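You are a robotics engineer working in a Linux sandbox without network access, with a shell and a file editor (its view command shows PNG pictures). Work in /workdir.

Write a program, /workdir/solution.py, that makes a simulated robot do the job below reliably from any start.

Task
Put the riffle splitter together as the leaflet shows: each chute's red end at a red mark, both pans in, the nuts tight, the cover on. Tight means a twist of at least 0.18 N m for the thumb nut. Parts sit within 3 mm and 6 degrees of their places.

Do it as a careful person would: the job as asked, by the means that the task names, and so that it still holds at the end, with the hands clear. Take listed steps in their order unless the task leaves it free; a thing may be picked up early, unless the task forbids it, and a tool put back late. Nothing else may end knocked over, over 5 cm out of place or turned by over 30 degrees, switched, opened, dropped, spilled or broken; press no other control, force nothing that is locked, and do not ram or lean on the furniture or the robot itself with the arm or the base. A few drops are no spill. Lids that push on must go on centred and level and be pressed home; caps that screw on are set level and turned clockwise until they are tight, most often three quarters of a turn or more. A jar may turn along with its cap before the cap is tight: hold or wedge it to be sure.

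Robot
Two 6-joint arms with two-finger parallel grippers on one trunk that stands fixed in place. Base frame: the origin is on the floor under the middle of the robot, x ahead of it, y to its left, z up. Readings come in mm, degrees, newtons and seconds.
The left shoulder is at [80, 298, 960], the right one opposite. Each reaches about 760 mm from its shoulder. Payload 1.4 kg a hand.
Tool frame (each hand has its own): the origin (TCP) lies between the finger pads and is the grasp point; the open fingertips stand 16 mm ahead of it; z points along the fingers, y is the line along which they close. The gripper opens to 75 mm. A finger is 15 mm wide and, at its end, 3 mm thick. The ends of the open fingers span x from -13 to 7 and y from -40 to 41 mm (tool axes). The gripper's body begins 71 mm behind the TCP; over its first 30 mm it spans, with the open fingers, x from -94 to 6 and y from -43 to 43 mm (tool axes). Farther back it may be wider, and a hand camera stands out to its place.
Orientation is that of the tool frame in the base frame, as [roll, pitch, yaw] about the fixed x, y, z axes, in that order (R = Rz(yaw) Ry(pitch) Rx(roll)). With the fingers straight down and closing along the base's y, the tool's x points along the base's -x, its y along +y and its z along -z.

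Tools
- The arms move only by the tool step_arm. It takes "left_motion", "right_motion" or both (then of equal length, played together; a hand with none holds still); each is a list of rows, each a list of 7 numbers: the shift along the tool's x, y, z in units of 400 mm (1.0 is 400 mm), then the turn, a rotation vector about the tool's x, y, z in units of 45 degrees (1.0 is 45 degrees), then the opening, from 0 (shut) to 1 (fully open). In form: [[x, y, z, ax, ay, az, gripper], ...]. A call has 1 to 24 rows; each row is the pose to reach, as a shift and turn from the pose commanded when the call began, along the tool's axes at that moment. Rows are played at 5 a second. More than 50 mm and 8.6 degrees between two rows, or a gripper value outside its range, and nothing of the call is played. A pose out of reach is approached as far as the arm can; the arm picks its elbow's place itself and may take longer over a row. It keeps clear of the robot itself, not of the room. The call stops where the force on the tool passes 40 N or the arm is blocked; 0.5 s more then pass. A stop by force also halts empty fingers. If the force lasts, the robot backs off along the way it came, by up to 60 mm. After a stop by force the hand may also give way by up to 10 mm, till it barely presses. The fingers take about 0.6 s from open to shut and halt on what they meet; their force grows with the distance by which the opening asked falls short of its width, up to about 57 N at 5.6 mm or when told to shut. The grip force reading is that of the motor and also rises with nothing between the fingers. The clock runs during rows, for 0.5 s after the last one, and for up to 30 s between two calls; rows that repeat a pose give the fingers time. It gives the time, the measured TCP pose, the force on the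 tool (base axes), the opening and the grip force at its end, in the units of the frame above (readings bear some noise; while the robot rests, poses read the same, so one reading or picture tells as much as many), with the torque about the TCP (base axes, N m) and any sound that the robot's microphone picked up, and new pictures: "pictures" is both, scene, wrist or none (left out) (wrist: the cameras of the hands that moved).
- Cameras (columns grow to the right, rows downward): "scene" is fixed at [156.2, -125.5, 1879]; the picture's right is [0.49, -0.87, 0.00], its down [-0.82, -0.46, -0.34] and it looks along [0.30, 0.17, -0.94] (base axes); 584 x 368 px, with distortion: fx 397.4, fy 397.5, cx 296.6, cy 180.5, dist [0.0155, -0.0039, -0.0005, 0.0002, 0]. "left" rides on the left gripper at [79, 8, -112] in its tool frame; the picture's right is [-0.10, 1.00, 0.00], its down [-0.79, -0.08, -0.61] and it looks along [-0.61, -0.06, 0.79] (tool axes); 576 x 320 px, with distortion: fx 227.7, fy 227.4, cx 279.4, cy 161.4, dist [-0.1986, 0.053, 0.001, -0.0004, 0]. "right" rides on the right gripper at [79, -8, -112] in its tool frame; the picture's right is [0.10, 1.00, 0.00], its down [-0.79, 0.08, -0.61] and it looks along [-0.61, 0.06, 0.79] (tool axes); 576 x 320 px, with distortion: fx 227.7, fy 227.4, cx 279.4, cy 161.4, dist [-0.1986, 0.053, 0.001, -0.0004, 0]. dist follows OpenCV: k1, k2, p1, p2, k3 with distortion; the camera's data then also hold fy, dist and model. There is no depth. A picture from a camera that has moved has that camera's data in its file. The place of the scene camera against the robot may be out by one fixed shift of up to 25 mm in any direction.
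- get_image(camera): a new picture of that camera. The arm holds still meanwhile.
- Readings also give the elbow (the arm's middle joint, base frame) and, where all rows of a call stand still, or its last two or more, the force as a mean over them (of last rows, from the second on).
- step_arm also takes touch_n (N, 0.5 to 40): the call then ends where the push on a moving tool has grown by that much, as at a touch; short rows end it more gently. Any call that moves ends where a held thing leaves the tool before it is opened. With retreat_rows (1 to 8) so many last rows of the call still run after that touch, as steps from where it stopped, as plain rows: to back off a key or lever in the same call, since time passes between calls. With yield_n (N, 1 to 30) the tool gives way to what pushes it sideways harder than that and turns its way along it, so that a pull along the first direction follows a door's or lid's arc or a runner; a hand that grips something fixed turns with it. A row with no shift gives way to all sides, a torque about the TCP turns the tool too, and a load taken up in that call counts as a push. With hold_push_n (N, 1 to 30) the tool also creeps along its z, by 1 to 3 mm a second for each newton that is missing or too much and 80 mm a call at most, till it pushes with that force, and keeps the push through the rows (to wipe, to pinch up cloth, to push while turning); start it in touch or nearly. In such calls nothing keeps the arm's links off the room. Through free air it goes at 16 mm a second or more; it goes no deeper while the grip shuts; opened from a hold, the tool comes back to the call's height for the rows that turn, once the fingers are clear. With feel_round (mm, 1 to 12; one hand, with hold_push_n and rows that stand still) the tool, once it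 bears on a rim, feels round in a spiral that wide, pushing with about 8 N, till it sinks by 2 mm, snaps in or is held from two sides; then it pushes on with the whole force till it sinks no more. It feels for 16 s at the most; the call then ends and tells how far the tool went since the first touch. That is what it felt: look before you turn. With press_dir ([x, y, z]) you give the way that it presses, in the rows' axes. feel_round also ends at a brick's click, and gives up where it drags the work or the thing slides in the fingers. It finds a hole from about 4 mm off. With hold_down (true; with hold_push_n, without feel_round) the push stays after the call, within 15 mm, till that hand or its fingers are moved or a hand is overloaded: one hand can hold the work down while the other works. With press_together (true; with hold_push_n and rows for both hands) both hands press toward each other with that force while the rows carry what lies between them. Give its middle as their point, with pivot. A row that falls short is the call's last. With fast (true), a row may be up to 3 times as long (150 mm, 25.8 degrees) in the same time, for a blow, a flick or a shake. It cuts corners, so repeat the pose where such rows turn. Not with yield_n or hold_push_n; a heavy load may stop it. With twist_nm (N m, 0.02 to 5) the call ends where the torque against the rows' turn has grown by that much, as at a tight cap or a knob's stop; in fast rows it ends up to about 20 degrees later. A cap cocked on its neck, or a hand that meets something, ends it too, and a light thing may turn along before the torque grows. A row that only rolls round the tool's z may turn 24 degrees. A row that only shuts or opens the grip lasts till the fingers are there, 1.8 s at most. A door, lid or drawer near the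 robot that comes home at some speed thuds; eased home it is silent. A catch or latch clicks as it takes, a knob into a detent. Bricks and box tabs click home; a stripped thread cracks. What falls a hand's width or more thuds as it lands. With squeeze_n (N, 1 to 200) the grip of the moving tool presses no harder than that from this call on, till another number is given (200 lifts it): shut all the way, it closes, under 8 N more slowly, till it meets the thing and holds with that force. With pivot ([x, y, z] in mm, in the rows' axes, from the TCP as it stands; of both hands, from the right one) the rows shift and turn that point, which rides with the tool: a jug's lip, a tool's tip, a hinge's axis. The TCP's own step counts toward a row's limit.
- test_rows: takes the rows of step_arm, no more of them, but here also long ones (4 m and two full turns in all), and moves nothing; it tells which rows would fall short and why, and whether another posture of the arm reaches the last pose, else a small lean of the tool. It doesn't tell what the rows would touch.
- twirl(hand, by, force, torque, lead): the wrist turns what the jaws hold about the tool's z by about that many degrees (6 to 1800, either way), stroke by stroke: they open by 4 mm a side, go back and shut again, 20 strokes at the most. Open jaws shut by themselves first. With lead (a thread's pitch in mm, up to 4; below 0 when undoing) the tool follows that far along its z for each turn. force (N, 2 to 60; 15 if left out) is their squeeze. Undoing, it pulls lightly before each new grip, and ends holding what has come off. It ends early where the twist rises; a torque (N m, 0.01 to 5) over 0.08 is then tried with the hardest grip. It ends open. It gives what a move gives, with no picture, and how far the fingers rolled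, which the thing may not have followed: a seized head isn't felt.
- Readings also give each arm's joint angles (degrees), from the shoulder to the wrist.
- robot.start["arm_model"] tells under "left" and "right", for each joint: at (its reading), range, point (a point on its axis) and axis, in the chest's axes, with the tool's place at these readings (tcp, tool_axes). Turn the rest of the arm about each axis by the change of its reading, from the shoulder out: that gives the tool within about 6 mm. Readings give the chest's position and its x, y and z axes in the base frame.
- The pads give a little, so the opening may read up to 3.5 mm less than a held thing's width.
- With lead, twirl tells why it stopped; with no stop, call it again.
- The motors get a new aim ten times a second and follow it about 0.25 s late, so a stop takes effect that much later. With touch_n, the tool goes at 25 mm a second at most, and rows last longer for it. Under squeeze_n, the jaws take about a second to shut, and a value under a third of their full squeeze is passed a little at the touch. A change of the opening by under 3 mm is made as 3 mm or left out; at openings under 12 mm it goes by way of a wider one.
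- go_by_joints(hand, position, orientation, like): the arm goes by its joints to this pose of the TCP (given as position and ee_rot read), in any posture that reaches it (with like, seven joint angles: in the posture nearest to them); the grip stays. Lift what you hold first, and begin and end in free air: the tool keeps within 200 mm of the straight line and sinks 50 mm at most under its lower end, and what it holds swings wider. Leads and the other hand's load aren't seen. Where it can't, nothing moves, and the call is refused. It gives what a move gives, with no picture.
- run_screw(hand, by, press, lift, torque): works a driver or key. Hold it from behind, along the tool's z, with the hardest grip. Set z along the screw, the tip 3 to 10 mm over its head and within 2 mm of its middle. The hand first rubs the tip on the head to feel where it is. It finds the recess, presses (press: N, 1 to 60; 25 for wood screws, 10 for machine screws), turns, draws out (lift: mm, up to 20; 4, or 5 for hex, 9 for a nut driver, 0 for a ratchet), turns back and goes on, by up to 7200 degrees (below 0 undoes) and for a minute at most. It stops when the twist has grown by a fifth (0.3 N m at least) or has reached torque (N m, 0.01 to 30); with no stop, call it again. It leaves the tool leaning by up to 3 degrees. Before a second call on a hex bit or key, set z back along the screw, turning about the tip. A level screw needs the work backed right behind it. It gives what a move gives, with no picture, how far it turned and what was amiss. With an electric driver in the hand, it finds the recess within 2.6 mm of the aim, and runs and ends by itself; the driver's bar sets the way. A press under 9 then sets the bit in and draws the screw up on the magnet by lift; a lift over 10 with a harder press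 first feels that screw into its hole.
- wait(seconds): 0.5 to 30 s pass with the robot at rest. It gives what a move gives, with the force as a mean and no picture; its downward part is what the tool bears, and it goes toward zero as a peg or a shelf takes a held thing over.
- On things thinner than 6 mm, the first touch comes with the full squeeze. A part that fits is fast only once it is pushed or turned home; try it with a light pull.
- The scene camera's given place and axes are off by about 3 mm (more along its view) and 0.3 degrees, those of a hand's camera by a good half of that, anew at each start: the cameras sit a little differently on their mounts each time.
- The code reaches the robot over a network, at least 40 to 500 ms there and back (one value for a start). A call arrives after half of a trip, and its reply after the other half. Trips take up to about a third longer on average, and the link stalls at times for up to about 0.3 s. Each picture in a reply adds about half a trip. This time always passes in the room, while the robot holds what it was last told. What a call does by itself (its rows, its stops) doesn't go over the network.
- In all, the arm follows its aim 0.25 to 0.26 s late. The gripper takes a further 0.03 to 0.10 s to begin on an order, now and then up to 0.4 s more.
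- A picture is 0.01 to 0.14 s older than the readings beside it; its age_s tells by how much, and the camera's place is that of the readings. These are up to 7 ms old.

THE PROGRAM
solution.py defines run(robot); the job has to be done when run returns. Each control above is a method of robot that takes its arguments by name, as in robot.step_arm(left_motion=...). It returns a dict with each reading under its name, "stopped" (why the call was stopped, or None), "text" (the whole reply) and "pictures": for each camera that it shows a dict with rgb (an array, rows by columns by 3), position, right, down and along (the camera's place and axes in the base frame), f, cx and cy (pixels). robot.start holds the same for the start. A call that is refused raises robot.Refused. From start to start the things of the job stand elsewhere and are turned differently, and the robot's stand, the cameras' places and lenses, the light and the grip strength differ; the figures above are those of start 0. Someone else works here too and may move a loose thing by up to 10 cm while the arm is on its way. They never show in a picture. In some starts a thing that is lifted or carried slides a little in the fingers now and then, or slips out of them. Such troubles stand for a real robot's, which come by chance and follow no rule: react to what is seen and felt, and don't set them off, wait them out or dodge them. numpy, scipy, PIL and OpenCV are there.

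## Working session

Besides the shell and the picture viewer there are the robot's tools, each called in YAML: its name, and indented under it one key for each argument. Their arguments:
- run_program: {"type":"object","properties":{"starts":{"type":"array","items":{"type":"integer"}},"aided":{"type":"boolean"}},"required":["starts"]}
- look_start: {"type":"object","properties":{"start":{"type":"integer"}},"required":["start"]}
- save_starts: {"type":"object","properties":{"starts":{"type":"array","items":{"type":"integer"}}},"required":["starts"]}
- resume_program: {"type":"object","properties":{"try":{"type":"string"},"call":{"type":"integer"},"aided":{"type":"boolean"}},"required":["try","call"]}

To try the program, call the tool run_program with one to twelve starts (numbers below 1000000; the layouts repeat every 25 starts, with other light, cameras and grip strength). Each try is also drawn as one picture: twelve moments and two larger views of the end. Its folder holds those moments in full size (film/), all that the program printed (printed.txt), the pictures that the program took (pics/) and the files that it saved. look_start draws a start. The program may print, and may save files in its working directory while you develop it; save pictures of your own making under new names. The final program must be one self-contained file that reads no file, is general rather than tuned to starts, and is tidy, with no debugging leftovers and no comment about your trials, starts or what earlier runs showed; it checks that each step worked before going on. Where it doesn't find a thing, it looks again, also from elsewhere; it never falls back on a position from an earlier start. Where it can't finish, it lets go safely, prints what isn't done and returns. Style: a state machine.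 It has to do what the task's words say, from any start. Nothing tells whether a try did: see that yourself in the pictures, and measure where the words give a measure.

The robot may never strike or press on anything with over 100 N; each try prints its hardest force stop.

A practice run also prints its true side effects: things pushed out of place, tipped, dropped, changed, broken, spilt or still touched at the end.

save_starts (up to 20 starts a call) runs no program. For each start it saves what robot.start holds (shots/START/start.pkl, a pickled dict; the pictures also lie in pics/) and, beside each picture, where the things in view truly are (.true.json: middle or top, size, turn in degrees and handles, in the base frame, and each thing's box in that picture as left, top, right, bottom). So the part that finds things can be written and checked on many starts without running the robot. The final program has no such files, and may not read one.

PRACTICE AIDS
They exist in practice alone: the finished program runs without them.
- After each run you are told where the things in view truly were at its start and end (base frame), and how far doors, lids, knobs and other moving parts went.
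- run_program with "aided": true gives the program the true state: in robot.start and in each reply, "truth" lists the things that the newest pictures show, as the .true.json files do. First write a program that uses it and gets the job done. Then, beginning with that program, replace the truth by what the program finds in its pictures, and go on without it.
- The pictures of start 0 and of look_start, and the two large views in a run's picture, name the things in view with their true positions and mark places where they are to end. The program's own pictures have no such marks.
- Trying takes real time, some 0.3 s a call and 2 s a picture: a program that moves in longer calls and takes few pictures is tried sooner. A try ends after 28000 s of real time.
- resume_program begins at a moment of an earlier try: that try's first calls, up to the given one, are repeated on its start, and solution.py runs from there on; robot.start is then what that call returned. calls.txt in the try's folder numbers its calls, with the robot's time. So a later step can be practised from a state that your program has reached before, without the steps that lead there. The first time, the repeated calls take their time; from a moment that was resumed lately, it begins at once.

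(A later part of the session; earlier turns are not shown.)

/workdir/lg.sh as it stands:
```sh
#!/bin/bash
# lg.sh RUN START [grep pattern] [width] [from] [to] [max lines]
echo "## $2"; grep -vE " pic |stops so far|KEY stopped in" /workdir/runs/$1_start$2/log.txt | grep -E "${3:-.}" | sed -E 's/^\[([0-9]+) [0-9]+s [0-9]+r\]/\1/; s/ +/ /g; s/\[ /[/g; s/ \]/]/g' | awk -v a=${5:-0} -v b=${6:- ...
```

run_program:
  starts: [500,501,502,504,505,506,507,508,510,514,522,523]

```text
start 500: the program ran to its end; ended at 1756 s after 491 calls; force stops 0; side effects: none; picture: runs/026_start500/film.png
truly, at the start (base frame, mm): splitter frame middle [513.0, 34.0, 805.0], turned -92.0 degrees; chute middle [364.0, 160.0, 765.0], turned 175.0 degrees; chute middle [380.0, 222.0, 765.0], turned 85.0 degrees; chute middle [379.0, 289.0, 765.0], turned 72.0 degrees; chute middle [384.0, 345.0, 765.0], turned -109.0 degrees; chute middle [411.0, 417.0, 765.0], turned 94.0 degrees; chute middle [481.0, 234.0, 765.0], turned -176.0 degrees; chute middle [478.0, 283.0, 765.0], turned 90.0 degrees; chute middle [454.0, 326.0, 765.0], turned -119.0 degrees; chute middle [475.0, 378.0, 765.0], turned -83.0 degrees; chute middle [457.0, 470.0, 765.0], turned 115.0 degrees; catch pan middle [551.0, 309.0, 761.0], turned -91.0 degrees; catch pan middle [698.0, 376.0, 761.0], turned -119.0 degrees; hopper middle [422.0, -292.0, 763.0], turned 91.0 degrees; dust cover middle [564.0, -236.0, 756.0], turned -91.0 degrees; thumb nut middle [672.0, -215.0, 748.0], turned 116.0 degrees
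truly, at the end (base frame, mm): splitter frame middle [512.0, 34.0, 805.0], turned -93.0 degrees; chute middle [516.0, 115.0, 827.0], turned -92.0 degrees; chute middle [515.0, 97.0, 827.0], turned 88.0 degrees; chute middle [513.0, 61.0, 827.0], turned 88.0 degrees; chute middle [514.0, 79.0, 827.0], turned -92.0 degrees; chute middle [510.0, -11.0, 827.0], turned 87.0 degrees; chute middle [509.0, -29.0, 827.0], turned -92.0 degrees; chute middle [509.0, -47.0, 827.0], turned 88.0 degrees; chute middle [513.0, 43.0, 827.0], turned -93.0 degrees; chute middle [511.0, 7.0, 827.0], turned -93.0 degrees; chute middle [512.0, 26.0, 827.0], turned 88.0 degrees; catch pan middle [574.0, 30.0, 769.0], turned -93.0 degrees; catch pan middle [452.0, 38.0, 769.0], turned -93.0 degrees; hopper middle [512.0, 33.0, 876.0], turned 87.0 degrees; dust cover middle [512.0, 34.0, 908.0], turned -93.0 degrees; thumb nut middle [507.0, -94.0, 865.0], turned 97.0 degrees
The splitter is assembled.

start 501: the program ran to its end; ended at 1706 s after 549 calls; force stops 0; side effects: none; picture: runs/026_start501/film.png
truly, at the start (base frame, mm): splitter frame middle [500.0, -49.0, 805.0], turned 102.0 degrees; chute middle [387.0, 136.0, 765.0], turned -88.0 degrees; chute middle [381.0, 182.0, 765.0], turned 69.0 degrees; chute middle [397.0, 235.0, 765.0], turned 89.0 degrees; chute middle [371.0, 282.0, 765.0], turned -103.0 degrees; chute middle [407.0, 358.0, 765.0], turned -84.0 degrees; chute middle [520.0, 139.0, 765.0], turned -83.0 degrees; chute middle [601.0, 137.0, 765.0], turned 91.0 degrees; chute middle [472.0, 245.0, 765.0], turned -87.0 degrees; chute middle [482.0, 286.0, 765.0], turned -85.0 degrees; chute middle [512.0, 355.0, 765.0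], turned 178.0 degrees; catch pan middle [580.0, 260.0, 761.0], turned -80.0 degrees; catch pan middle [689.0, 309.0, 761.0], turned 84.0 degrees; hopper middle [392.0, -404.0, 763.0], turned -90.0 degrees; dust cover middle [519.0, -450.0, 756.0], turned -82.0 degrees; thumb nut middle [573.0, -268.0, 748.0], turned -137.0 degrees
truly, at the end (base frame, mm): splitter frame middle [500.0, -49.0, 805.0], turned 102.0 degrees; chute middle [508.0, -93.0, 827.0], turned 101.0 degrees; chute middle [487.0, 13.0, 827.0], turned 101.0 degrees; chute middle [501.0, -57.0, 827.0], turned 102.0 degrees; chute middle [516.0, -128.0, 827.0], turned 101.0 degrees; chute middle [505.0, -75.0, 827.0], turned -79.0 degrees; chute middle [497.0, -40.0, 827.0], turned -79.0 degrees; chute middle [512.0, -111.0, 827.0], turned -78.0 degrees; chute middle [490.0, -5.0, 827.0], turned -78.0 degrees; chute middle [484.0, 30.0, 827.0], turned -78.0 degrees; chute middle [495.0, -22.0, 827.0], turned 101.0 degrees; catch pan middle [560.0, -38.0, 769.0], turned -79.0 degrees; catch pan middle [439.0, -61.0, 769.0], turned 101.0 degrees; hopper middle [501.0, -49.0, 876.0], turned -78.0 degrees; dust cover middle [501.0, -49.0, 908.0], turned -78.0 degrees; thumb nut middle [474.0, 77.0, 865.0], turned -159.0 degrees
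truly, parts that move: brown sample box lid flap turns from 90 (shut) to 0 (open) degrees: 0 at the start, 0 to 0 on the way, 0 at the end; brown sample box left lid wing turns from 90 (shut) to 0 (open) degrees: 0 at the start, 0 to 0 on the way, 0 at the end; brown sample box lid turns from 90 (shut) to 0 (open) degrees: 0 at the start, 0 to 0 on the way, 0 at the end
The splitter is assembled.

start 502: the program ran to its end; ended at 1801 s after 527 calls; force stops 0; side effects: none; picture: runs/026_start502/film.png
truly, at the start (base frame, mm): splitter frame middle [494.0, -77.0, 805.0], turned -81.0 degrees; chute middle [400.0, 132.0, 765.0], turned -88.0 degrees; chute middle [386.0, 167.0, 765.0], turned 93.0 degrees; chute middle [384.0, 257.0, 765.0], turned 49.0 degrees; chute middle [347.0, 341.0, 765.0], turned -130.0 degrees; chute middle [422.0, 417.0, 765.0], turned 127.0 degrees; chute middle [470.0, 135.0, 765.0], turned -101.0 degrees; chute middle [405.0, 207.0, 765.0], turned 80.0 degrees; chute middle [456.0, 288.0, 765.0], turned -68.0 degrees; chute middle [416.0, 345.0, 765.0], turned -75.0 degrees; chute middle [493.0, 366.0, 765.0], turned 4.0 degrees; catch pan middle [559.0, 249.0, 761.0], turned -90.0 degrees; catch pan middle [701.0, 272.0, 761.0], turned 106.0 degrees; hopper middle [403.0, -433.0, 763.0], turned -96.0 degrees; dust cover middle [554.0, -412.0, 756.0], turned -89.0 degrees; thumb nut middle [657.0, -338.0, 748.0], turned -28.0 degrees
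truly, at the end (base frame, mm): splitter frame middle [494.0, -77.0, 805.0], turned -81.0 degrees; chute middle [493.0, -68.0, 827.0], turned -81.0 degrees; chute middle [496.0, -86.0, 827.0], turned 100.0 degrees; chute middle [484.0, -15.0, 827.0], turned 99.0 degrees; chute middle [480.0, 3.0, 827.0], turned -81.0 degrees; chute middle [501.0, -121.0, 827.0], turned 99.0 degrees; chute middle [504.0, -139.0, 827.0], turned -81.0 degrees; chute middle [489.0, -50.0, 827.0], turned 100.0 degrees; chute middle [486.0, -32.0, 827.0], turned -81.0 degrees; chute middle [499.0, -104.0, 827.0], turned -81.0 degrees; chute middle [507.0, -157.0, 827.0], turned 99.0 degrees; catch pan middle [554.0, -68.0, 769.0], turned -81.0 degrees; catch pan middle [434.0, -86.0, 769.0], turned 99.0 degrees; hopper middle [494.0, -78.0, 876.0], turned -81.0 degrees; dust cover middle [493.0, -77.0, 908.0], turned -81.0 degrees; thumb nut middle [473.0, 49.0, 865.0], turned -48.0 degrees
truly, parts that move: brown sample box lid flap turns from 90 (shut) to 0 (open) degrees: 0 at the start, 0 to 0 on the way, 0 at the end; brown sample box left lid wing turns from 90 (shut) to 0 (open) degrees: 0 at the start, 0 to 0 on the way, 0 at the end
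The splitter is assembled.

start 504: the program ran to its end; ended at 333 s after 87 calls; force stops 0; side effects: none; picture: runs/026_start504/film.png
truly, at the start (base frame, mm): splitter frame middle [561.0, -16.0, 805.0], turned -92.0 degrees; chute middle [414.0, 136.0, 765.0], turned -163.0 degrees; chute middle [435.0, 227.0, 765.0], turned 80.0 degrees; chute middle [449.0, 319.0, 765.0], turned 80.0 degrees; chute middle [392.0, 296.0, 765.0], turned -168.0 degrees; chute middle [419.0, 471.0, 765.0], turned -164.0 degrees; chute middle [514.0, 176.0, 765.0], turned 22.0 degrees; chute middle [535.0, 245.0, 765.0], turned 87.0 degrees; chute middle [528.0, 281.0, 765.0], turned -90.0 degrees; chute middle [527.0, 344.0, 765.0], turned -86.0 degrees; chute middle [536.0, 414.0, 765.0], turned 149.0 degrees; catch pan middle [621.0, 284.0, 761.0], turned -80.0 degrees; catch pan middle [732.0, 314.0, 761.0], turned -97.0 degrees; hopper middle [470.0, -356.0, 763.0], turned -85.0 degrees; dust cover middle [593.0, -320.0, 756.0], turned -90.0 degrees; thumb nut middle [731.0, -294.0, 748.0], turned -9.0 degrees
truly, at the end (base frame, mm): splitter frame middle [558.0, -14.0, 805.0], turned -94.0 degrees; chute middle [414.0, 136.0, 765.0], turned -163.0 degrees; chute middle [435.0, 227.0, 765.0], turned 80.0 degrees; chute middle [449.0, 319.0, 765.0], turned 80.0 degrees; chute middle [392.0, 296.0, 765.0], turned -168.0 degrees; chute middle [419.0, 471.0, 765.0], turned -164.0 degrees; chute middle [514.0, 176.0, 765.0], turned 22.0 degrees; chute middle [535.0, 245.0, 765.0], turned 87.0 degrees; chute middle [528.0, 281.0, 765.0], turned -90.0 degrees; chute middle [527.0, 344.0, 765.0], turned -86.0 degrees; chute middle [536.0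, 414.0, 765.0], turned 149.0 degrees; catch pan middle [619.0, -17.0, 769.0], turned -94.0 degrees; catch pan middle [732.0, 314.0, 761.0], turned -97.0 degrees; hopper middle [470.0, -356.0, 763.0], turned -85.0 degrees; dust cover middle [593.0, -320.0, 756.0], turned -90.0 degrees
Not done: the far pan is not in place; the near pan is not in place; the chute 1 is not in place; the chute 3 is not in place; the chute 5 is not in place; the chute 7 is not in place; the chute 9 is not in place; the chute 2 is not in place; the chute 4 is not in place; the chute 6 is not in place; the chute 8 is not in place; the chute 10 is not in place; the hopper is not in place; the left nut is not in place; the right nut is not in place; the cover is not in place. Last trouble: no way to fill the seat of the far pan.

start 505: the program ran to its end; ended at 1830 s after 556 calls; force stops 0; side effects: none; picture: runs/026_start505/film.png
truly, at the start (base frame, mm): splitter frame middle [524.0, 16.0, 805.0], turned -91.0 degrees; chute middle [388.0, 205.0, 765.0], turned -166.0 degrees; chute middle [339.0, 257.0, 765.0], turned 168.0 degrees; chute middle [378.0, 325.0, 765.0], turned 179.0 degrees; chute middle [378.0, 419.0, 765.0], turned -83.0 degrees; chute middle [424.0, 463.0, 765.0], turned 87.0 degrees; chute middle [468.0, 200.0, 765.0], turned 60.0 degrees; chute middle [450.0, 260.0, 765.0], turned -7.0 degrees; chute middle [417.0, 330.0, 765.0], turned 11.0 degrees; chute middle [472.0, 371.0, 765.0], turned -98.0 degrees; chute middle [531.0, 455.0, 765.0], turned -81.0 degrees; catch pan middle [584.0, 301.0, 761.0], turned -90.0 degrees; catch pan middle [668.0, 350.0, 761.0], turned -92.0 degrees; hopper middle [409.0, -334.0, 763.0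], turned -89.0 degrees; dust cover middle [540.0, -257.0, 756.0], turned -88.0 degrees; thumb nut middle [641.0, -255.0, 748.0], turned -99.0 degrees
truly, at the end (base frame, mm): splitter frame middle [524.0, 16.0, 805.0], turned -91.0 degrees; chute middle [522.0, -48.0, 827.0], turned -92.0 degrees; chute middle [525.0, 97.0, 827.0], turned -92.0 degrees; chute middle [525.0, 61.0, 827.0], turned -92.0 degrees; chute middle [522.0, -29.0, 827.0], turned 88.0 degrees; chute middle [525.0, 79.0, 827.0], turned 89.0 degrees; chute middle [524.0, 43.0, 827.0], turned 88.0 degrees; chute middle [524.0, 7.0, 827.0], turned 88.0 degrees; chute middle [524.0, 25.0, 827.0], turned -92.0 degrees; chute middle [523.0, -11.0, 827.0], turned -91.0 degrees; chute middle [522.0, -65.0, 827.0], turned 89.0 degrees; catch pan middle [586.0, 13.0, 769.0], turned -92.0 degrees; catch pan middle [463.0, 19.0, 769.0], turned -92.0 degrees; hopper middle [524.0, 15.0, 876.0], turned -92.0 degrees; dust cover middle [524.0, 16.0, 908.0], turned -92.0 degrees; thumb nut middle [527.0, 144.0, 865.0], turned 164.0 degrees
The splitter is assembled.

start 506: the program ran to its end; ended at 1892 s after 594 calls; force stops 0; side effects: none; picture: runs/026_start506/film.png
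truly, at the start (base frame, mm): splitter frame middle [502.0, -76.0, 805.0], turned 92.0 degrees; chute middle [430.0, 138.0, 765.0], turned -85.0 degrees; chute middle [378.0, 170.0, 765.0], turned 88.0 degrees; chute middle [393.0, 213.0, 765.0], turned 65.0 degrees; chute middle [410.0, 268.0, 765.0], turned -65.0 degrees; chute middle [445.0, 386.0, 765.0], turned 109.0 degrees; chute middle [532.0, 108.0, 765.0], turned -88.0 degrees; chute middle [482.0, 195.0, 765.0], turned -79.0 degrees; chute middle [478.0, 231.0, 765.0], turned -90.0 degrees; chute middle [484.0, 298.0, 765.0], turned 101.0 degrees; chute middle [514.0, 382.0, 765.0], turned -72.0 degrees; catch pan middle [564.0, 229.0, 761.0], turned -88.0 degrees; catch pan middle [691.0, 249.0, 761.0], turned -53.0 degrees; hopper middle [408.0, -401.0, 763.0], turned -93.0 degrees; dust cover middle [543.0, -403.0, 756.0], turned -97.0 degrees; thumb nut middle [682.0, -316.0, 748.0], turned -93.0 degrees
truly, at the end (base frame, mm): splitter frame middle [502.0, -76.0, 805.0], turned 92.0 degrees; chute middle [505.0, -158.0, 827.0], turned 92.0 degrees; chute middle [502.0, -49.0, 827.0], turned 92.0 degrees; chute middle [500.0, -14.0, 827.0], turned 92.0 degrees; chute middle [501.0, -31.0, 827.0], turned -88.0 degrees; chute middle [502.0, -85.0, 827.0], turned 92.0 degrees; chute middle [504.0, -139.0, 827.0], turned -88.0 degrees; chute middle [502.0, -67.0, 827.0], turned -89.0 degrees; chute middle [503.0, -103.0, 827.0], turned -88.0 degrees; chute middle [504.0, -121.0, 827.0], turned 92.0 degrees; chute middle [500.0, 5.0, 827.0], turned -88.0 degrees; catch pan middle [563.0, -76.0, 769.0], turned -89.0 degrees; catch pan middle [441.0, -78.0, 769.0], turned -89.0 degrees; hopper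 middle [502.0, -76.0, 876.0], turned -88.0 degrees; dust cover middle [503.0, -75.0, 908.0], turned -88.0 degrees; thumb nut middle [506.0, -204.0, 865.0], turned -90.0 degrees
The splitter is assembled.

start 507: the program ran to its end; ended at 1741 s after 544 calls; force stops 0; side effects: none; picture: runs/026_start507/film.png
truly, at the start (base frame, mm): splitter frame middle [504.0, -85.0, 805.0], turned -89.0 degrees; chute middle [476.0, 92.0, 765.0], turned 74.0 degrees; chute middle [420.0, 151.0, 765.0], turned 164.0 degrees; chute middle [384.0, 247.0, 765.0], turned 108.0 degrees; chute middle [489.0, 309.0, 765.0], turned -51.0 degrees; chute middle [551.0, 397.0, 765.0], turned -143.0 degrees; chute middle [561.0, 115.0, 765.0], turned -77.0 degrees; chute middle [489.0, 142.0, 765.0], turned 69.0 degrees; chute middle [488.0, 222.0, 765.0], turned -83.0 degrees; chute middle [479.0, 258.0, 765.0], turned -98.0 degrees; chute middle [379.0, 323.0, 765.0], turned 75.0 degrees; catch pan middle [575.0, 258.0, 761.0], turned -95.0 degrees; catch pan middle [696.0, 253.0, 761.0], turned -79.0 degrees; hopper middle [407.0, -412.0, 763.0], turned -90.0 degrees; dust cover middle [544.0, -407.0, 756.0], turned -84.0 degrees; thumb nut middle [692.0, -325.0, 748.0], turned 119.0 degrees
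truly, at the end (base frame, mm): splitter frame middle [504.0, -85.0, 805.0], turned -89.0 degrees; chute middle [505.0, -94.0, 827.0], turned 92.0 degrees; chute middle [504.0, -40.0, 827.0], turned -89.0 degrees; chute middle [503.0, -58.0, 827.0], turned 91.0 degrees; chute middle [503.0, -4.0, 827.0], turned -89.0 degrees; chute middle [505.0, -76.0, 827.0], turned -89.0 degrees; chute middle [506.0, -166.0, 827.0], turned 91.0 degrees; chute middle [505.0, -130.0, 827.0], turned 91.0 degrees; chute middle [506.0, -148.0, 827.0], turned -89.0 degrees; chute middle [505.0, -112.0, 827.0], turned -88.0 degrees; chute middle [503.0, -22.0, 827.0], turned 91.0 degrees; catch pan middle [566.0, -84.0, 769.0], turned -88.0 degrees; catch pan middle [442.0, -86.0, 769.0], turned -89.0 degrees; hopper middle [504.0, -86.0, 876.0], turned -89.0 degrees; dust cover middle [504.0, -85.0, 908.0], turned -89.0 degrees; thumb nut middle [507.0, -213.0, 865.0], turned -171.0 degrees
truly, parts that move: brown sample box lid flap turns from 90 (shut) to 0 (open) degrees: 0 at the start, 0 to 0 on the way, 0 at the end
The splitter is assembled.

start 508: the program ran to its end; ended at 1713 s after 533 calls; force stops 0; side effects: none; picture: runs/026_start508/film.png
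truly, at the start (base frame, mm): splitter frame middle [508.0, -20.0, 805.0], turned -90.0 degrees; chute middle [405.0, 190.0, 765.0], turned 94.0 degrees; chute middle [395.0, 230.0, 765.0], turned 94.0 degrees; chute middle [335.0, 258.0, 765.0], turned -179.0 degrees; chute middle [398.0, 301.0, 765.0], turned -73.0 degrees; chute middle [367.0, 353.0, 765.0], turned -83.0 degrees; chute middle [537.0, 176.0, 765.0], turned -112.0 degrees; chute middle [490.0, 235.0, 765.0], turned 61.0 degrees; chute middle [491.0, 283.0, 765.0], turned -92.0 degrees; chute middle [465.0, 362.0, 765.0], turned -80.0 degrees; chute middle [476.0, 423.0, 765.0], turned -51.0 degrees; catch pan middle [570.0, 322.0, 761.0], turned -92.0 degrees; catch pan middle [661.0, 335.0, 761.0], turned -98.0 degrees; hopper middle [386.0, -421.0, 763.0], turned 87.0 degrees; dust cover middle [526.0, -334.0, 756.0], turned -100.0 degrees; thumb nut middle [595.0, -200.0, 748.0], turned -14.0 degrees
truly, at the end (base frame, mm): splitter frame middle [508.0, -20.0, 805.0], turned -90.0 degrees; chute middle [507.0, 43.0, 827.0], turned 90.0 degrees; chute middle [508.0, -30.0, 827.0], turned 90.0 degrees; chute middle [508.0, 61.0, 827.0], turned -90.0 degrees; chute middle [507.0, -47.0, 827.0], turned -90.0 degrees; chute middle [507.0, 24.0, 827.0], turned -90.0 degrees; chute middle [508.0, -65.0, 827.0], turned 90.0 degrees; chute middle [508.0, 7.0, 827.0], turned 90.0 degrees; chute middle [508.0, -102.0, 827.0], turned 90.0 degrees; chute middle [508.0, -11.0, 827.0], turned -90.0 degrees; chute middle [508.0, -83.0, 827.0], turned -90.0 degrees; catch pan middle [569.0, -21.0, 769.0], turned -90.0 degrees; catch pan middle [446.0, -19.0, 769.0], turned -90.0 degrees; hopper middle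 [508.0, -21.0, 876.0], turned 90.0 degrees; dust cover middle [508.0, -20.0, 908.0], turned -90.0 degrees; thumb nut middle [508.0, 108.0, 865.0], turned -50.0 degrees
truly, parts that move: brown sample box lid flap turns from 90 (shut) to 0 (open) degrees: 0 at the start, 0 to 0 on the way, 0 at the end
The splitter is assembled.

start 510: the program ran to its end; ended at 1348 s after 442 calls; force stops 0; side effects: none; picture: runs/026_start510/film.png
truly, at the start (base frame, mm): splitter frame middle [489.0, -77.0, 805.0], turned -85.0 degrees; chute middle [383.0, 128.0, 765.0], turned 41.0 degrees; chute middle [393.0, 183.0, 765.0], turned 90.0 degrees; chute middle [372.0, 224.0, 765.0], turned 114.0 degrees; chute middle [420.0, 295.0, 765.0], turned -21.0 degrees; chute middle [365.0, 360.0, 765.0], turned 60.0 degrees; chute middle [592.0, 116.0, 765.0], turned 124.0 degrees; chute middle [500.0, 173.0, 765.0], turned 16.0 degrees; chute middle [487.0, 229.0, 765.0], turned -98.0 degrees; chute middle [480.0, 277.0, 765.0], turned 51.0 degrees; chute middle [574.0, 366.0, 765.0], turned 101.0 degrees; catch pan middle [577.0, 248.0, 761.0], turned -92.0 degrees; catch pan middle [714.0, 242.0, 761.0], turned -88.0 degrees; hopper middle [408.0, -395.0, 763.0], turned -95.0 degrees; dust cover middle [543.0, -405.0, 756.0], turned -95.0 degrees; thumb nut middle [724.0, -325.0, 748.0], turned -86.0 degrees
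truly, at the end (base frame, mm): splitter frame middle [489.0, -77.0, 805.0], turned -85.0 degrees; chute middle [486.0, -51.0, 827.0], turned 95.0 degrees; chute middle [489.0, -86.0, 827.0], turned 95.0 degrees; chute middle [495.0, -140.0, 827.0], turned -85.0 degrees; chute middle [482.0, 4.0, 827.0], turned -85.0 degrees; chute middle [492.0, -104.0, 827.0], turned -85.0 degrees; chute middle [496.0, -158.0, 827.0], turned 95.0 degrees; chute middle [493.0, -123.0, 827.0], turned 95.0 degrees; chute middle [484.0, -32.0, 827.0], turned -85.0 degrees; chute middle [488.0, -68.0, 827.0], turned -84.0 degrees; chute middle [483.0, -15.0, 827.0], turned 95.0 degrees; catch pan middle [550.0, -73.0, 769.0], turned -85.0 degrees; catch pan middle [428.0, -82.0, 769.0], turned -85.0 degrees; hopper middle [490.0, -78.0, 876.0], turned -85.0 degrees; dust cover middle [543.0, -405.0, 756.0], turned -95.0 degrees; thumb nut middle [724.0, -325.0, 748.0], turned -86.0 degrees
Not done: the right nut is not in place; the cover is not in place. Last trouble: no way to fill the seat of the right nut.

start 514: the program ran to its end; ended at 1804 s after 560 calls; force stops 0; side effects: none; picture: runs/026_start514/film.png
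truly, at the start (base frame, mm): splitter frame middle [505.0, 12.0, 805.0], turned -94.0 degrees; chute middle [392.0, 194.0, 765.0], turned -110.0 degrees; chute middle [399.0, 239.0, 765.0], turned 91.0 degrees; chute middle [390.0, 291.0, 765.0], turned 71.0 degrees; chute middle [405.0, 390.0, 765.0], turned 81.0 degrees; chute middle [438.0, 439.0, 765.0], turned -104.0 degrees; chute middle [489.0, 226.0, 765.0], turned -167.0 degrees; chute middle [580.0, 206.0, 765.0], turned 75.0 degrees; chute middle [492.0, 334.0, 765.0], turned -83.0 degrees; chute middle [467.0, 288.0, 765.0], turned -62.0 degrees; chute middle [372.0, 489.0, 765.0], turned 91.0 degrees; catch pan middle [568.0, 340.0, 761.0], turned -90.0 degrees; catch pan middle [675.0, 401.0, 761.0], turned -110.0 degrees; hopper middle [367.0, -343.0, 763.0], turned 103.0 degrees; dust cover middle [568.0, -275.0, 756.0], turned -107.0 degrees; thumb nut middle [707.0, -237.0, 748.0], turned 98.0 degrees
truly, at the end (base frame, mm): splitter frame middle [505.0, 12.0, 805.0], turned -94.0 degrees; chute middle [508.0, 57.0, 827.0], turned -94.0 degrees; chute middle [507.0, 39.0, 827.0], turned 86.0 degrees; chute middle [504.0, 3.0, 827.0], turned 86.0 degrees; chute middle [502.0, -33.0, 827.0], turned 86.0 degrees; chute middle [512.0, 93.0, 827.0], turned -95.0 degrees; chute middle [499.0, -69.0, 827.0], turned 86.0 degrees; chute middle [500.0, -51.0, 827.0], turned -95.0 degrees; chute middle [503.0, -15.0, 827.0], turned -94.0 degrees; chute middle [506.0, 21.0, 827.0], turned -94.0 degrees; chute middle [510.0, 75.0, 827.0], turned 86.0 degrees; catch pan middle [567.0, 7.0, 769.0], turned -95.0 degrees; catch pan middle [445.0, 18.0, 769.0], turned -94.0 degrees; hopper middle [506.0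, 11.0, 876.0], turned 85.0 degrees; dust cover middle [506.0, 12.0, 908.0], turned -94.0 degrees; thumb nut middle [515.0, 140.0, 865.0], turned -12.0 degrees
truly, parts that move: brown sample box lid flap turns from 90 (shut) to 0 (open) degrees: 0 at the start, 0 to 0 on the way, 0 at the end; brown sample box left lid wing turns from 90 (shut) to 0 (open) degrees: 0 at the start, 0 to 0 on the way, 0 at the end
The splitter is assembled.

start 522: the program ran to its end; ended at 297 s after 70 calls; force stops 0; side effects: none; picture: runs/026_start522/film.png
truly, at the start (base frame, mm): splitter frame middle [526.0, 27.0, 805.0], turned 92.0 degrees; chute middle [391.0, 150.0, 765.0], turned -19.0 degrees; chute middle [369.0, 281.0, 765.0], turned 91.0 degrees; chute middle [368.0, 247.0, 765.0], turned 90.0 degrees; chute middle [407.0, 355.0, 765.0], turned -85.0 degrees; chute middle [425.0, 428.0, 765.0], turned 46.0 degrees; chute middle [385.0, 207.0, 765.0], turned 73.0 degrees; chute middle [449.0, 275.0, 765.0], turned 161.0 degrees; chute middle [486.0, 338.0, 765.0], turned -105.0 degrees; chute middle [490.0, 375.0, 765.0], turned -94.0 degrees; chute middle [423.0, 484.0, 765.0], turned -88.0 degrees; catch pan middle [568.0, 340.0, 761.0], turned -90.0 degrees; catch pan middle [706.0, 396.0, 761.0], turned -111.0 degrees; hopper middle [428.0, -343.0, 763.0], turned -91.0 degrees; dust cover middle [576.0, -267.0, 756.0], turned -93.0 degrees; thumb nut middle [749.0, -234.0, 748.0], turned -105.0 degrees
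truly, at the end (base frame, mm): splitter frame middle [525.0, 27.0, 805.0], turned 92.0 degrees; chute middle [391.0, 150.0, 765.0], turned -19.0 degrees; chute middle [369.0, 281.0, 765.0], turned 91.0 degrees; chute middle [368.0, 247.0, 765.0], turned 90.0 degrees; chute middle [407.0, 355.0, 765.0], turned -85.0 degrees; chute middle [425.0, 428.0, 765.0], turned 46.0 degrees; chute middle [385.0, 207.0, 765.0], turned 73.0 degrees; chute middle [449.0, 275.0, 765.0], turned 161.0 degrees; chute middle [486.0, 338.0, 765.0], turned -105.0 degrees; chute middle [490.0, 375.0, 765.0], turned -94.0 degrees; chute middle [423.0, 484.0, 765.0], turned -88.0 degrees; catch pan middle [592.0, 29.0, 773.0], turned -85.0 degrees; catch pan middle [465.0, 26.0, 769.0], turned -89.0 degrees; hopper middle [428.0, -343.0, 763.0], turned -91.0 degrees; dust cover middle [576.0, -267.0, 756.0], turned -93.0 degrees; thumb nut middle [749.0, -234.0, 748.0], turned -105.0 degrees
Not done: the far pan is not in place; the chute 2 is not in place; the chute 4 is not in place; the chute 6 is not in place; the chute 8 is not in place; the chute 10 is not in place; the chute 1 is not in place; the chute 3 is not in place; the chute 5 is not in place; the chute 7 is not in place; the chute 9 is not in place; the hopper is not in place; the left nut is not in place; the right nut is not in place; the cover is not in place. Last trouble: no way to fill the seat of the far pan.

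start 523: the program ran to its end; ended at 1746 s after 522 calls; force stops 0; side effects: none; picture: runs/026_start523/film.png
truly, at the start (base frame, mm): splitter frame middle [505.0, -81.0, 805.0], turned -85.0 degrees; chute middle [426.0, 102.0, 765.0], turned -82.0 degrees; chute middle [407.0, 207.0, 765.0], turned 86.0 degrees; chute middle [350.0, 123.0, 765.0], turned 40.0 degrees; chute middle [384.0, 282.0, 765.0], turned -119.0 degrees; chute middle [431.0, 380.0, 765.0], turned 14.0 degrees; chute middle [505.0, 117.0, 765.0], turned -178.0 degrees; chute middle [560.0, 101.0, 765.0], turned 113.0 degrees; chute middle [481.0, 242.0, 765.0], turned -80.0 degrees; chute middle [470.0, 293.0, 765.0], turned -101.0 degrees; chute middle [472.0, 360.0, 765.0], turned 180.0 degrees; catch pan middle [570.0, 279.0, 761.0], turned -85.0 degrees; catch pan middle [700.0, 275.0, 761.0], turned -91.0 degrees; hopper middle [386.0, -390.0, 763.0], turned -90.0 degrees; dust cover middle [534.0, -360.0, 756.0], turned -80.0 degrees; thumb nut middle [725.0, -310.0, 748.0], turned 13.0 degrees
truly, at the end (base frame, mm): splitter frame middle [504.0, -81.0, 805.0], turned -85.0 degrees; chute middle [503.0, -72.0, 827.0], turned -85.0 degrees; chute middle [499.0, -19.0, 827.0], turned 95.0 degrees; chute middle [501.0, -37.0, 827.0], turned -85.0 degrees; chute middle [497.0, 0.0, 827.0], turned -85.0 degrees; chute middle [503.0, -55.0, 827.0], turned 95.0 degrees; chute middle [511.0, -161.0, 827.0], turned 95.0 degrees; chute middle [508.0, -126.0, 827.0], turned 95.0 degrees; chute middle [506.0, -108.0, 827.0], turned -85.0 degrees; chute middle [510.0, -144.0, 827.0], turned -85.0 degrees; chute middle [506.0, -90.0, 827.0], turned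 95.0 degrees; catch pan middle [567.0, -77.0, 769.0], turned -85.0 degrees; catch pan middle [443.0, -85.0, 769.0], turned -85.0 degrees; hopper middle [505.0, -82.0, 876.0], turned -85.0 degrees; dust cover middle [504.0, -81.0, 908.0], turned -85.0 degrees; thumb nut middle [515.0, -209.0, 865.0], turned 33.0 degrees
The splitter is assembled.
```

```bash
cd /workdir; ./lg.sh 026 504 "==|MOVE|TROUBLE|seat|front|rear|push|truth|TRUE|LOST|missing|true" 170 17 90 70 | grep -v "== CHOOSE"; ./lg.sh 026 522 "==|MOVE|TROUBLE|seat|front|rear|push|truth|TRUE|LOST|missing|true" 170 17 90 70 | grep -v "== CHOOSE"
```

```text
## 504
19 MOVE pan [635. 277. -0.] left to near pan cost 0.9 lean 30 along 0.0
19 == TAKE
27 == FIT
31 front [-2.4 -1.4 -0.7 0.8 -0.9 -1.6] 1.2
32 rear [0.3 1. -1. -0.1 0.2 0.1] 1.1 1.5
34 == CHECK
34 seat near pan [0.7 -1.3 0.2 -0.6 -0.8 -0.3] 103 0.97 1.6
34 seat near pan [0.7 -1.3 0.2 -0.6 -0.8 -0.3] 103 0.97 1.6
34 seat near pan [0.7 -1.3 0.2 -0.6 -0.8 -0.3] 103 0.97 1.6
34 MOVE pan [507. -22. 8.] right to far pan cost 8.9 lean 30 along 78.0
34 == TAKE
41 == FIT
41 TROUBLE out of the right arm's reach
41 == RECOVER
43 MOVE pan [503. -26. 81.] right to [641. -492.] cost 11.2 lean 28 along 0.0
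43 == SET_DOWN
49 MOVE pan [645. -490. 0.] right to far pan cost 9.3 lean 30 along 78.0
49 == TAKE
57 == FIT
62 front [3. -0. -1. -0.3 1. -2.1] 1.4
63 rear [2.7 -0.1 -0.6 -0.1 -0.5 -0.2] 0.8 14.9
65 == CHECK
65 seat far pan [-0.6 -77.6 6.4 -4.5 -1.2 -0.1] 51 0.9 13.8
65 seat far pan [-0.6 -77.6 6.4 -4.5 -1.2 -0.1] 51 0.9 13.8
65 == PUSH
65 push right 1.02 [61.2 -87. 33.]
71 pushed 40 43.7 [-0.7 -43.8 5.2 -3.4 -1.2 -0.3] 40 0.98
72 pushed 10 11.3 [0.2 -12.1 3.8 -2.7 -0.3 0.3] 21 1.0
73 pushed 0 2.1 [0.2 -2.5 4. -2.5 -0.2 0.1] 13 1.0
74 pushed -1.5 1.0 [-0.3 -0.9 -0.5 0.1 -0.1 -0.] 11 1.0
75 pushed -3 -0.1 [-0. -0.2 -0.2 0.2 0. -0.] 7 1.0
76 pushed -5 -0.1 [-0.9 1.2 -0.8 0.1 0.1 -0.3] 9 1.0
78 == CHECK
80 seat far pan [-1.3 1.5 -0.7 -0.1 -0.1 -0.5] 4 1.0 -0.6
80 TROUBLE the pan is not in its seat
80 == RECOVER
80 == SEARCH
80 missing []
80 == CHECK
83 LOST pan [625.31 -27.91 6.45]
83 TROUBLE the pan is not in its seat
83 == RECOVER
83 == SEARCH
86 missing []
86 == SEARCH
86 missing []
86 == SEARCH
86 missing []
86 == FINISH
## 522
24 == FIT
28 front [-1.6 -1.4 0.7 -0.7 1.1 0.7] 0.0
29 rear [-8.3 0.5 -6.4 0.7 1.3 -0.5] 7.0 19.3
31 == CHECK
31 seat far pan [1.4 77.4 7.6 3.7 0.6 -0.8] 51 0.76 13.5
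31 seat far pan [1.4 77.4 7.6 3.7 0.6 -0.8] 51 0.76 13.5
31 == PUSH
31 push left 0.61 [61.2 87. 33.]
35 pushed 40 42.4 [0.4 42.3 6.1 3.2 0.2 0.] 42 0.55
36 pushed 10 13.2 [0.6 14.1 4.8 2.7 -0.2 -0.2] 21 0.48
37 pushed 0 3.2 [0.6 3.6 5. 2.9 -0.2 -0.2] 12 0.58
38 pushed -1.5 0.7 [-0.1 0.6 -0.1 -0. 0. 0.] 10 0.5
39 pushed -3 0.1 [-0. 0.5 -0.4 -0.3 0. 0.] 8 0.75
40 pushed -5 -0.7 [-0.1 -0.7 -0.2 -0.1 0. 0.1] 8 0.5
42 == CHECK
43 seat far pan [5.8 -1.4 5.5 -1.5 -1.5 2.6] 41 0.95 8.5
44 seat far pan [5.1 -0.4 6.6 -0.8 -1. 2.4] 38 1.0 8.3
44 seat far pan [5.1 -0.4 6.6 -0.8 -1. 2.4] 38 1.0 8.3
44 TROUBLE the pan is not in its seat
44 == RECOVER
44 MOVE pan [723. 374. -0.] left to near pan cost 1.8 lean 38 along 0.0
44 == TAKE
50 == FIT
54 front [-2. 0.5 -0.8 -0.3 -0.9 1.7] 1.2
55 rear [-1.9 -1.8 -1.1 0.3 0.1 0.4] 1.1 2.1
57 == CHECK
57 seat near pan [1. 1. 0.8 0. -0.4 -0.5] 114 0.96 1.0
57 seat near pan [1. 1. 0.8 0. -0.4 -0.5] 114 0.96 1.0
57 seat near pan [1. 1. 0.8 0. -0.4 -0.5] 114 0.96 1.0
57 == SEARCH
57 missing []
57 == CHECK
59 seat far pan [6. -0.9 5.8 -0.9 -2. 2.6] 41 0.93 8.4
60 seat far pan [6.1 -1.1 5.7 -1. -2.7 2.7] 40 0.9 8.7
61 seat far pan [6.1 -0.6 6.4 -0.6 -2.5 2.6] 33 1.0 8.7
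61 seat far pan [6.1 -0.6 6.4 -0.6 -2.5 2.6] 33 1.0 8.7
61 TROUBLE the pan is not in its seat
61 == RECOVER
61 == SEARCH
61 missing []
61 == CHECK
62 seat far pan [6.1 -0.6 6.5 -0.5 -2.5 2.5] 33 1.0 8.6
63 seat far pan [6.4 -0.9 7. -0.4 -2.8 2.9] 42 1.0 9.1
64 seat far pan [5.9 -1.2 5.9 -0.8 -3.3 2.8] 40 1.0 9.0
65 seat far pan [5.9 -0.5 6.7 -0.5 -2.8 2.8] 31 1.0 8.9
65 seat far pan [5.9 -0.5 6.7 -0.5 -2.8 2.8] 31 1.0 8.9
65 TROUBLE the pan is not in its seat
65 == RECOVER
65 == SEARCH
65 missing []
65 == CHECK
66 seat far pan [5.7 -0.4 6.7 -0.5 -2.7 2.8] 31 1.0 8.9
67 seat far pan [5.9 -0.4 6.4 -0.8 -2.8 2.9] 41 1.0 9.2
68 seat far pan [5.7 -0.6 6.3 -0.9 -3.3 2.8] 40 0.98 9.4
69 seat far pan [5.8 -0.4 6.2 -0.8 -3.3 2.8] 31 1.0 9.2
69 seat far pan [5.8 -0.4 6.2 -0.8 -3.3 2.8] 31 1.0 9.2
69 TROUBLE the pan is not in its seat
69 == RECOVER
69 == FINISH
```

```bash
cd /workdir && ./lg.sh 026 510 "==|MOVE|TROUBLE|LOST|missing" 170 370 450 70 | grep -v "== CHOOSE"; for s in 500 501 502 505 506 507 508 514 523; do ./lg.sh 026 $s "TROUBLE|LOST|CRASH" 120 0 999 10; done
```

```text
## 510
441 == SEARCH
441 missing []
441 == SEARCH
441 missing []
441 == SEARCH
441 missing []
441 == FINISH
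## 500
## 501
316 TROUBLE the nut is not where it was
## 502
## 505
115 TROUBLE the chute does not go into its slot
538 TROUBLE the cover is not where it was
## 506
105 TROUBLE the left arm stopped: stopped in row 7 (left hand): the held thing left the tool; the commanded pose is now 
106 LOST chute [479.85 307.58 37.85]
## 507
454 TROUBLE the right arm falls short
## 508
## 514
## 523
276 TROUBLE the hopper is not where it was
```

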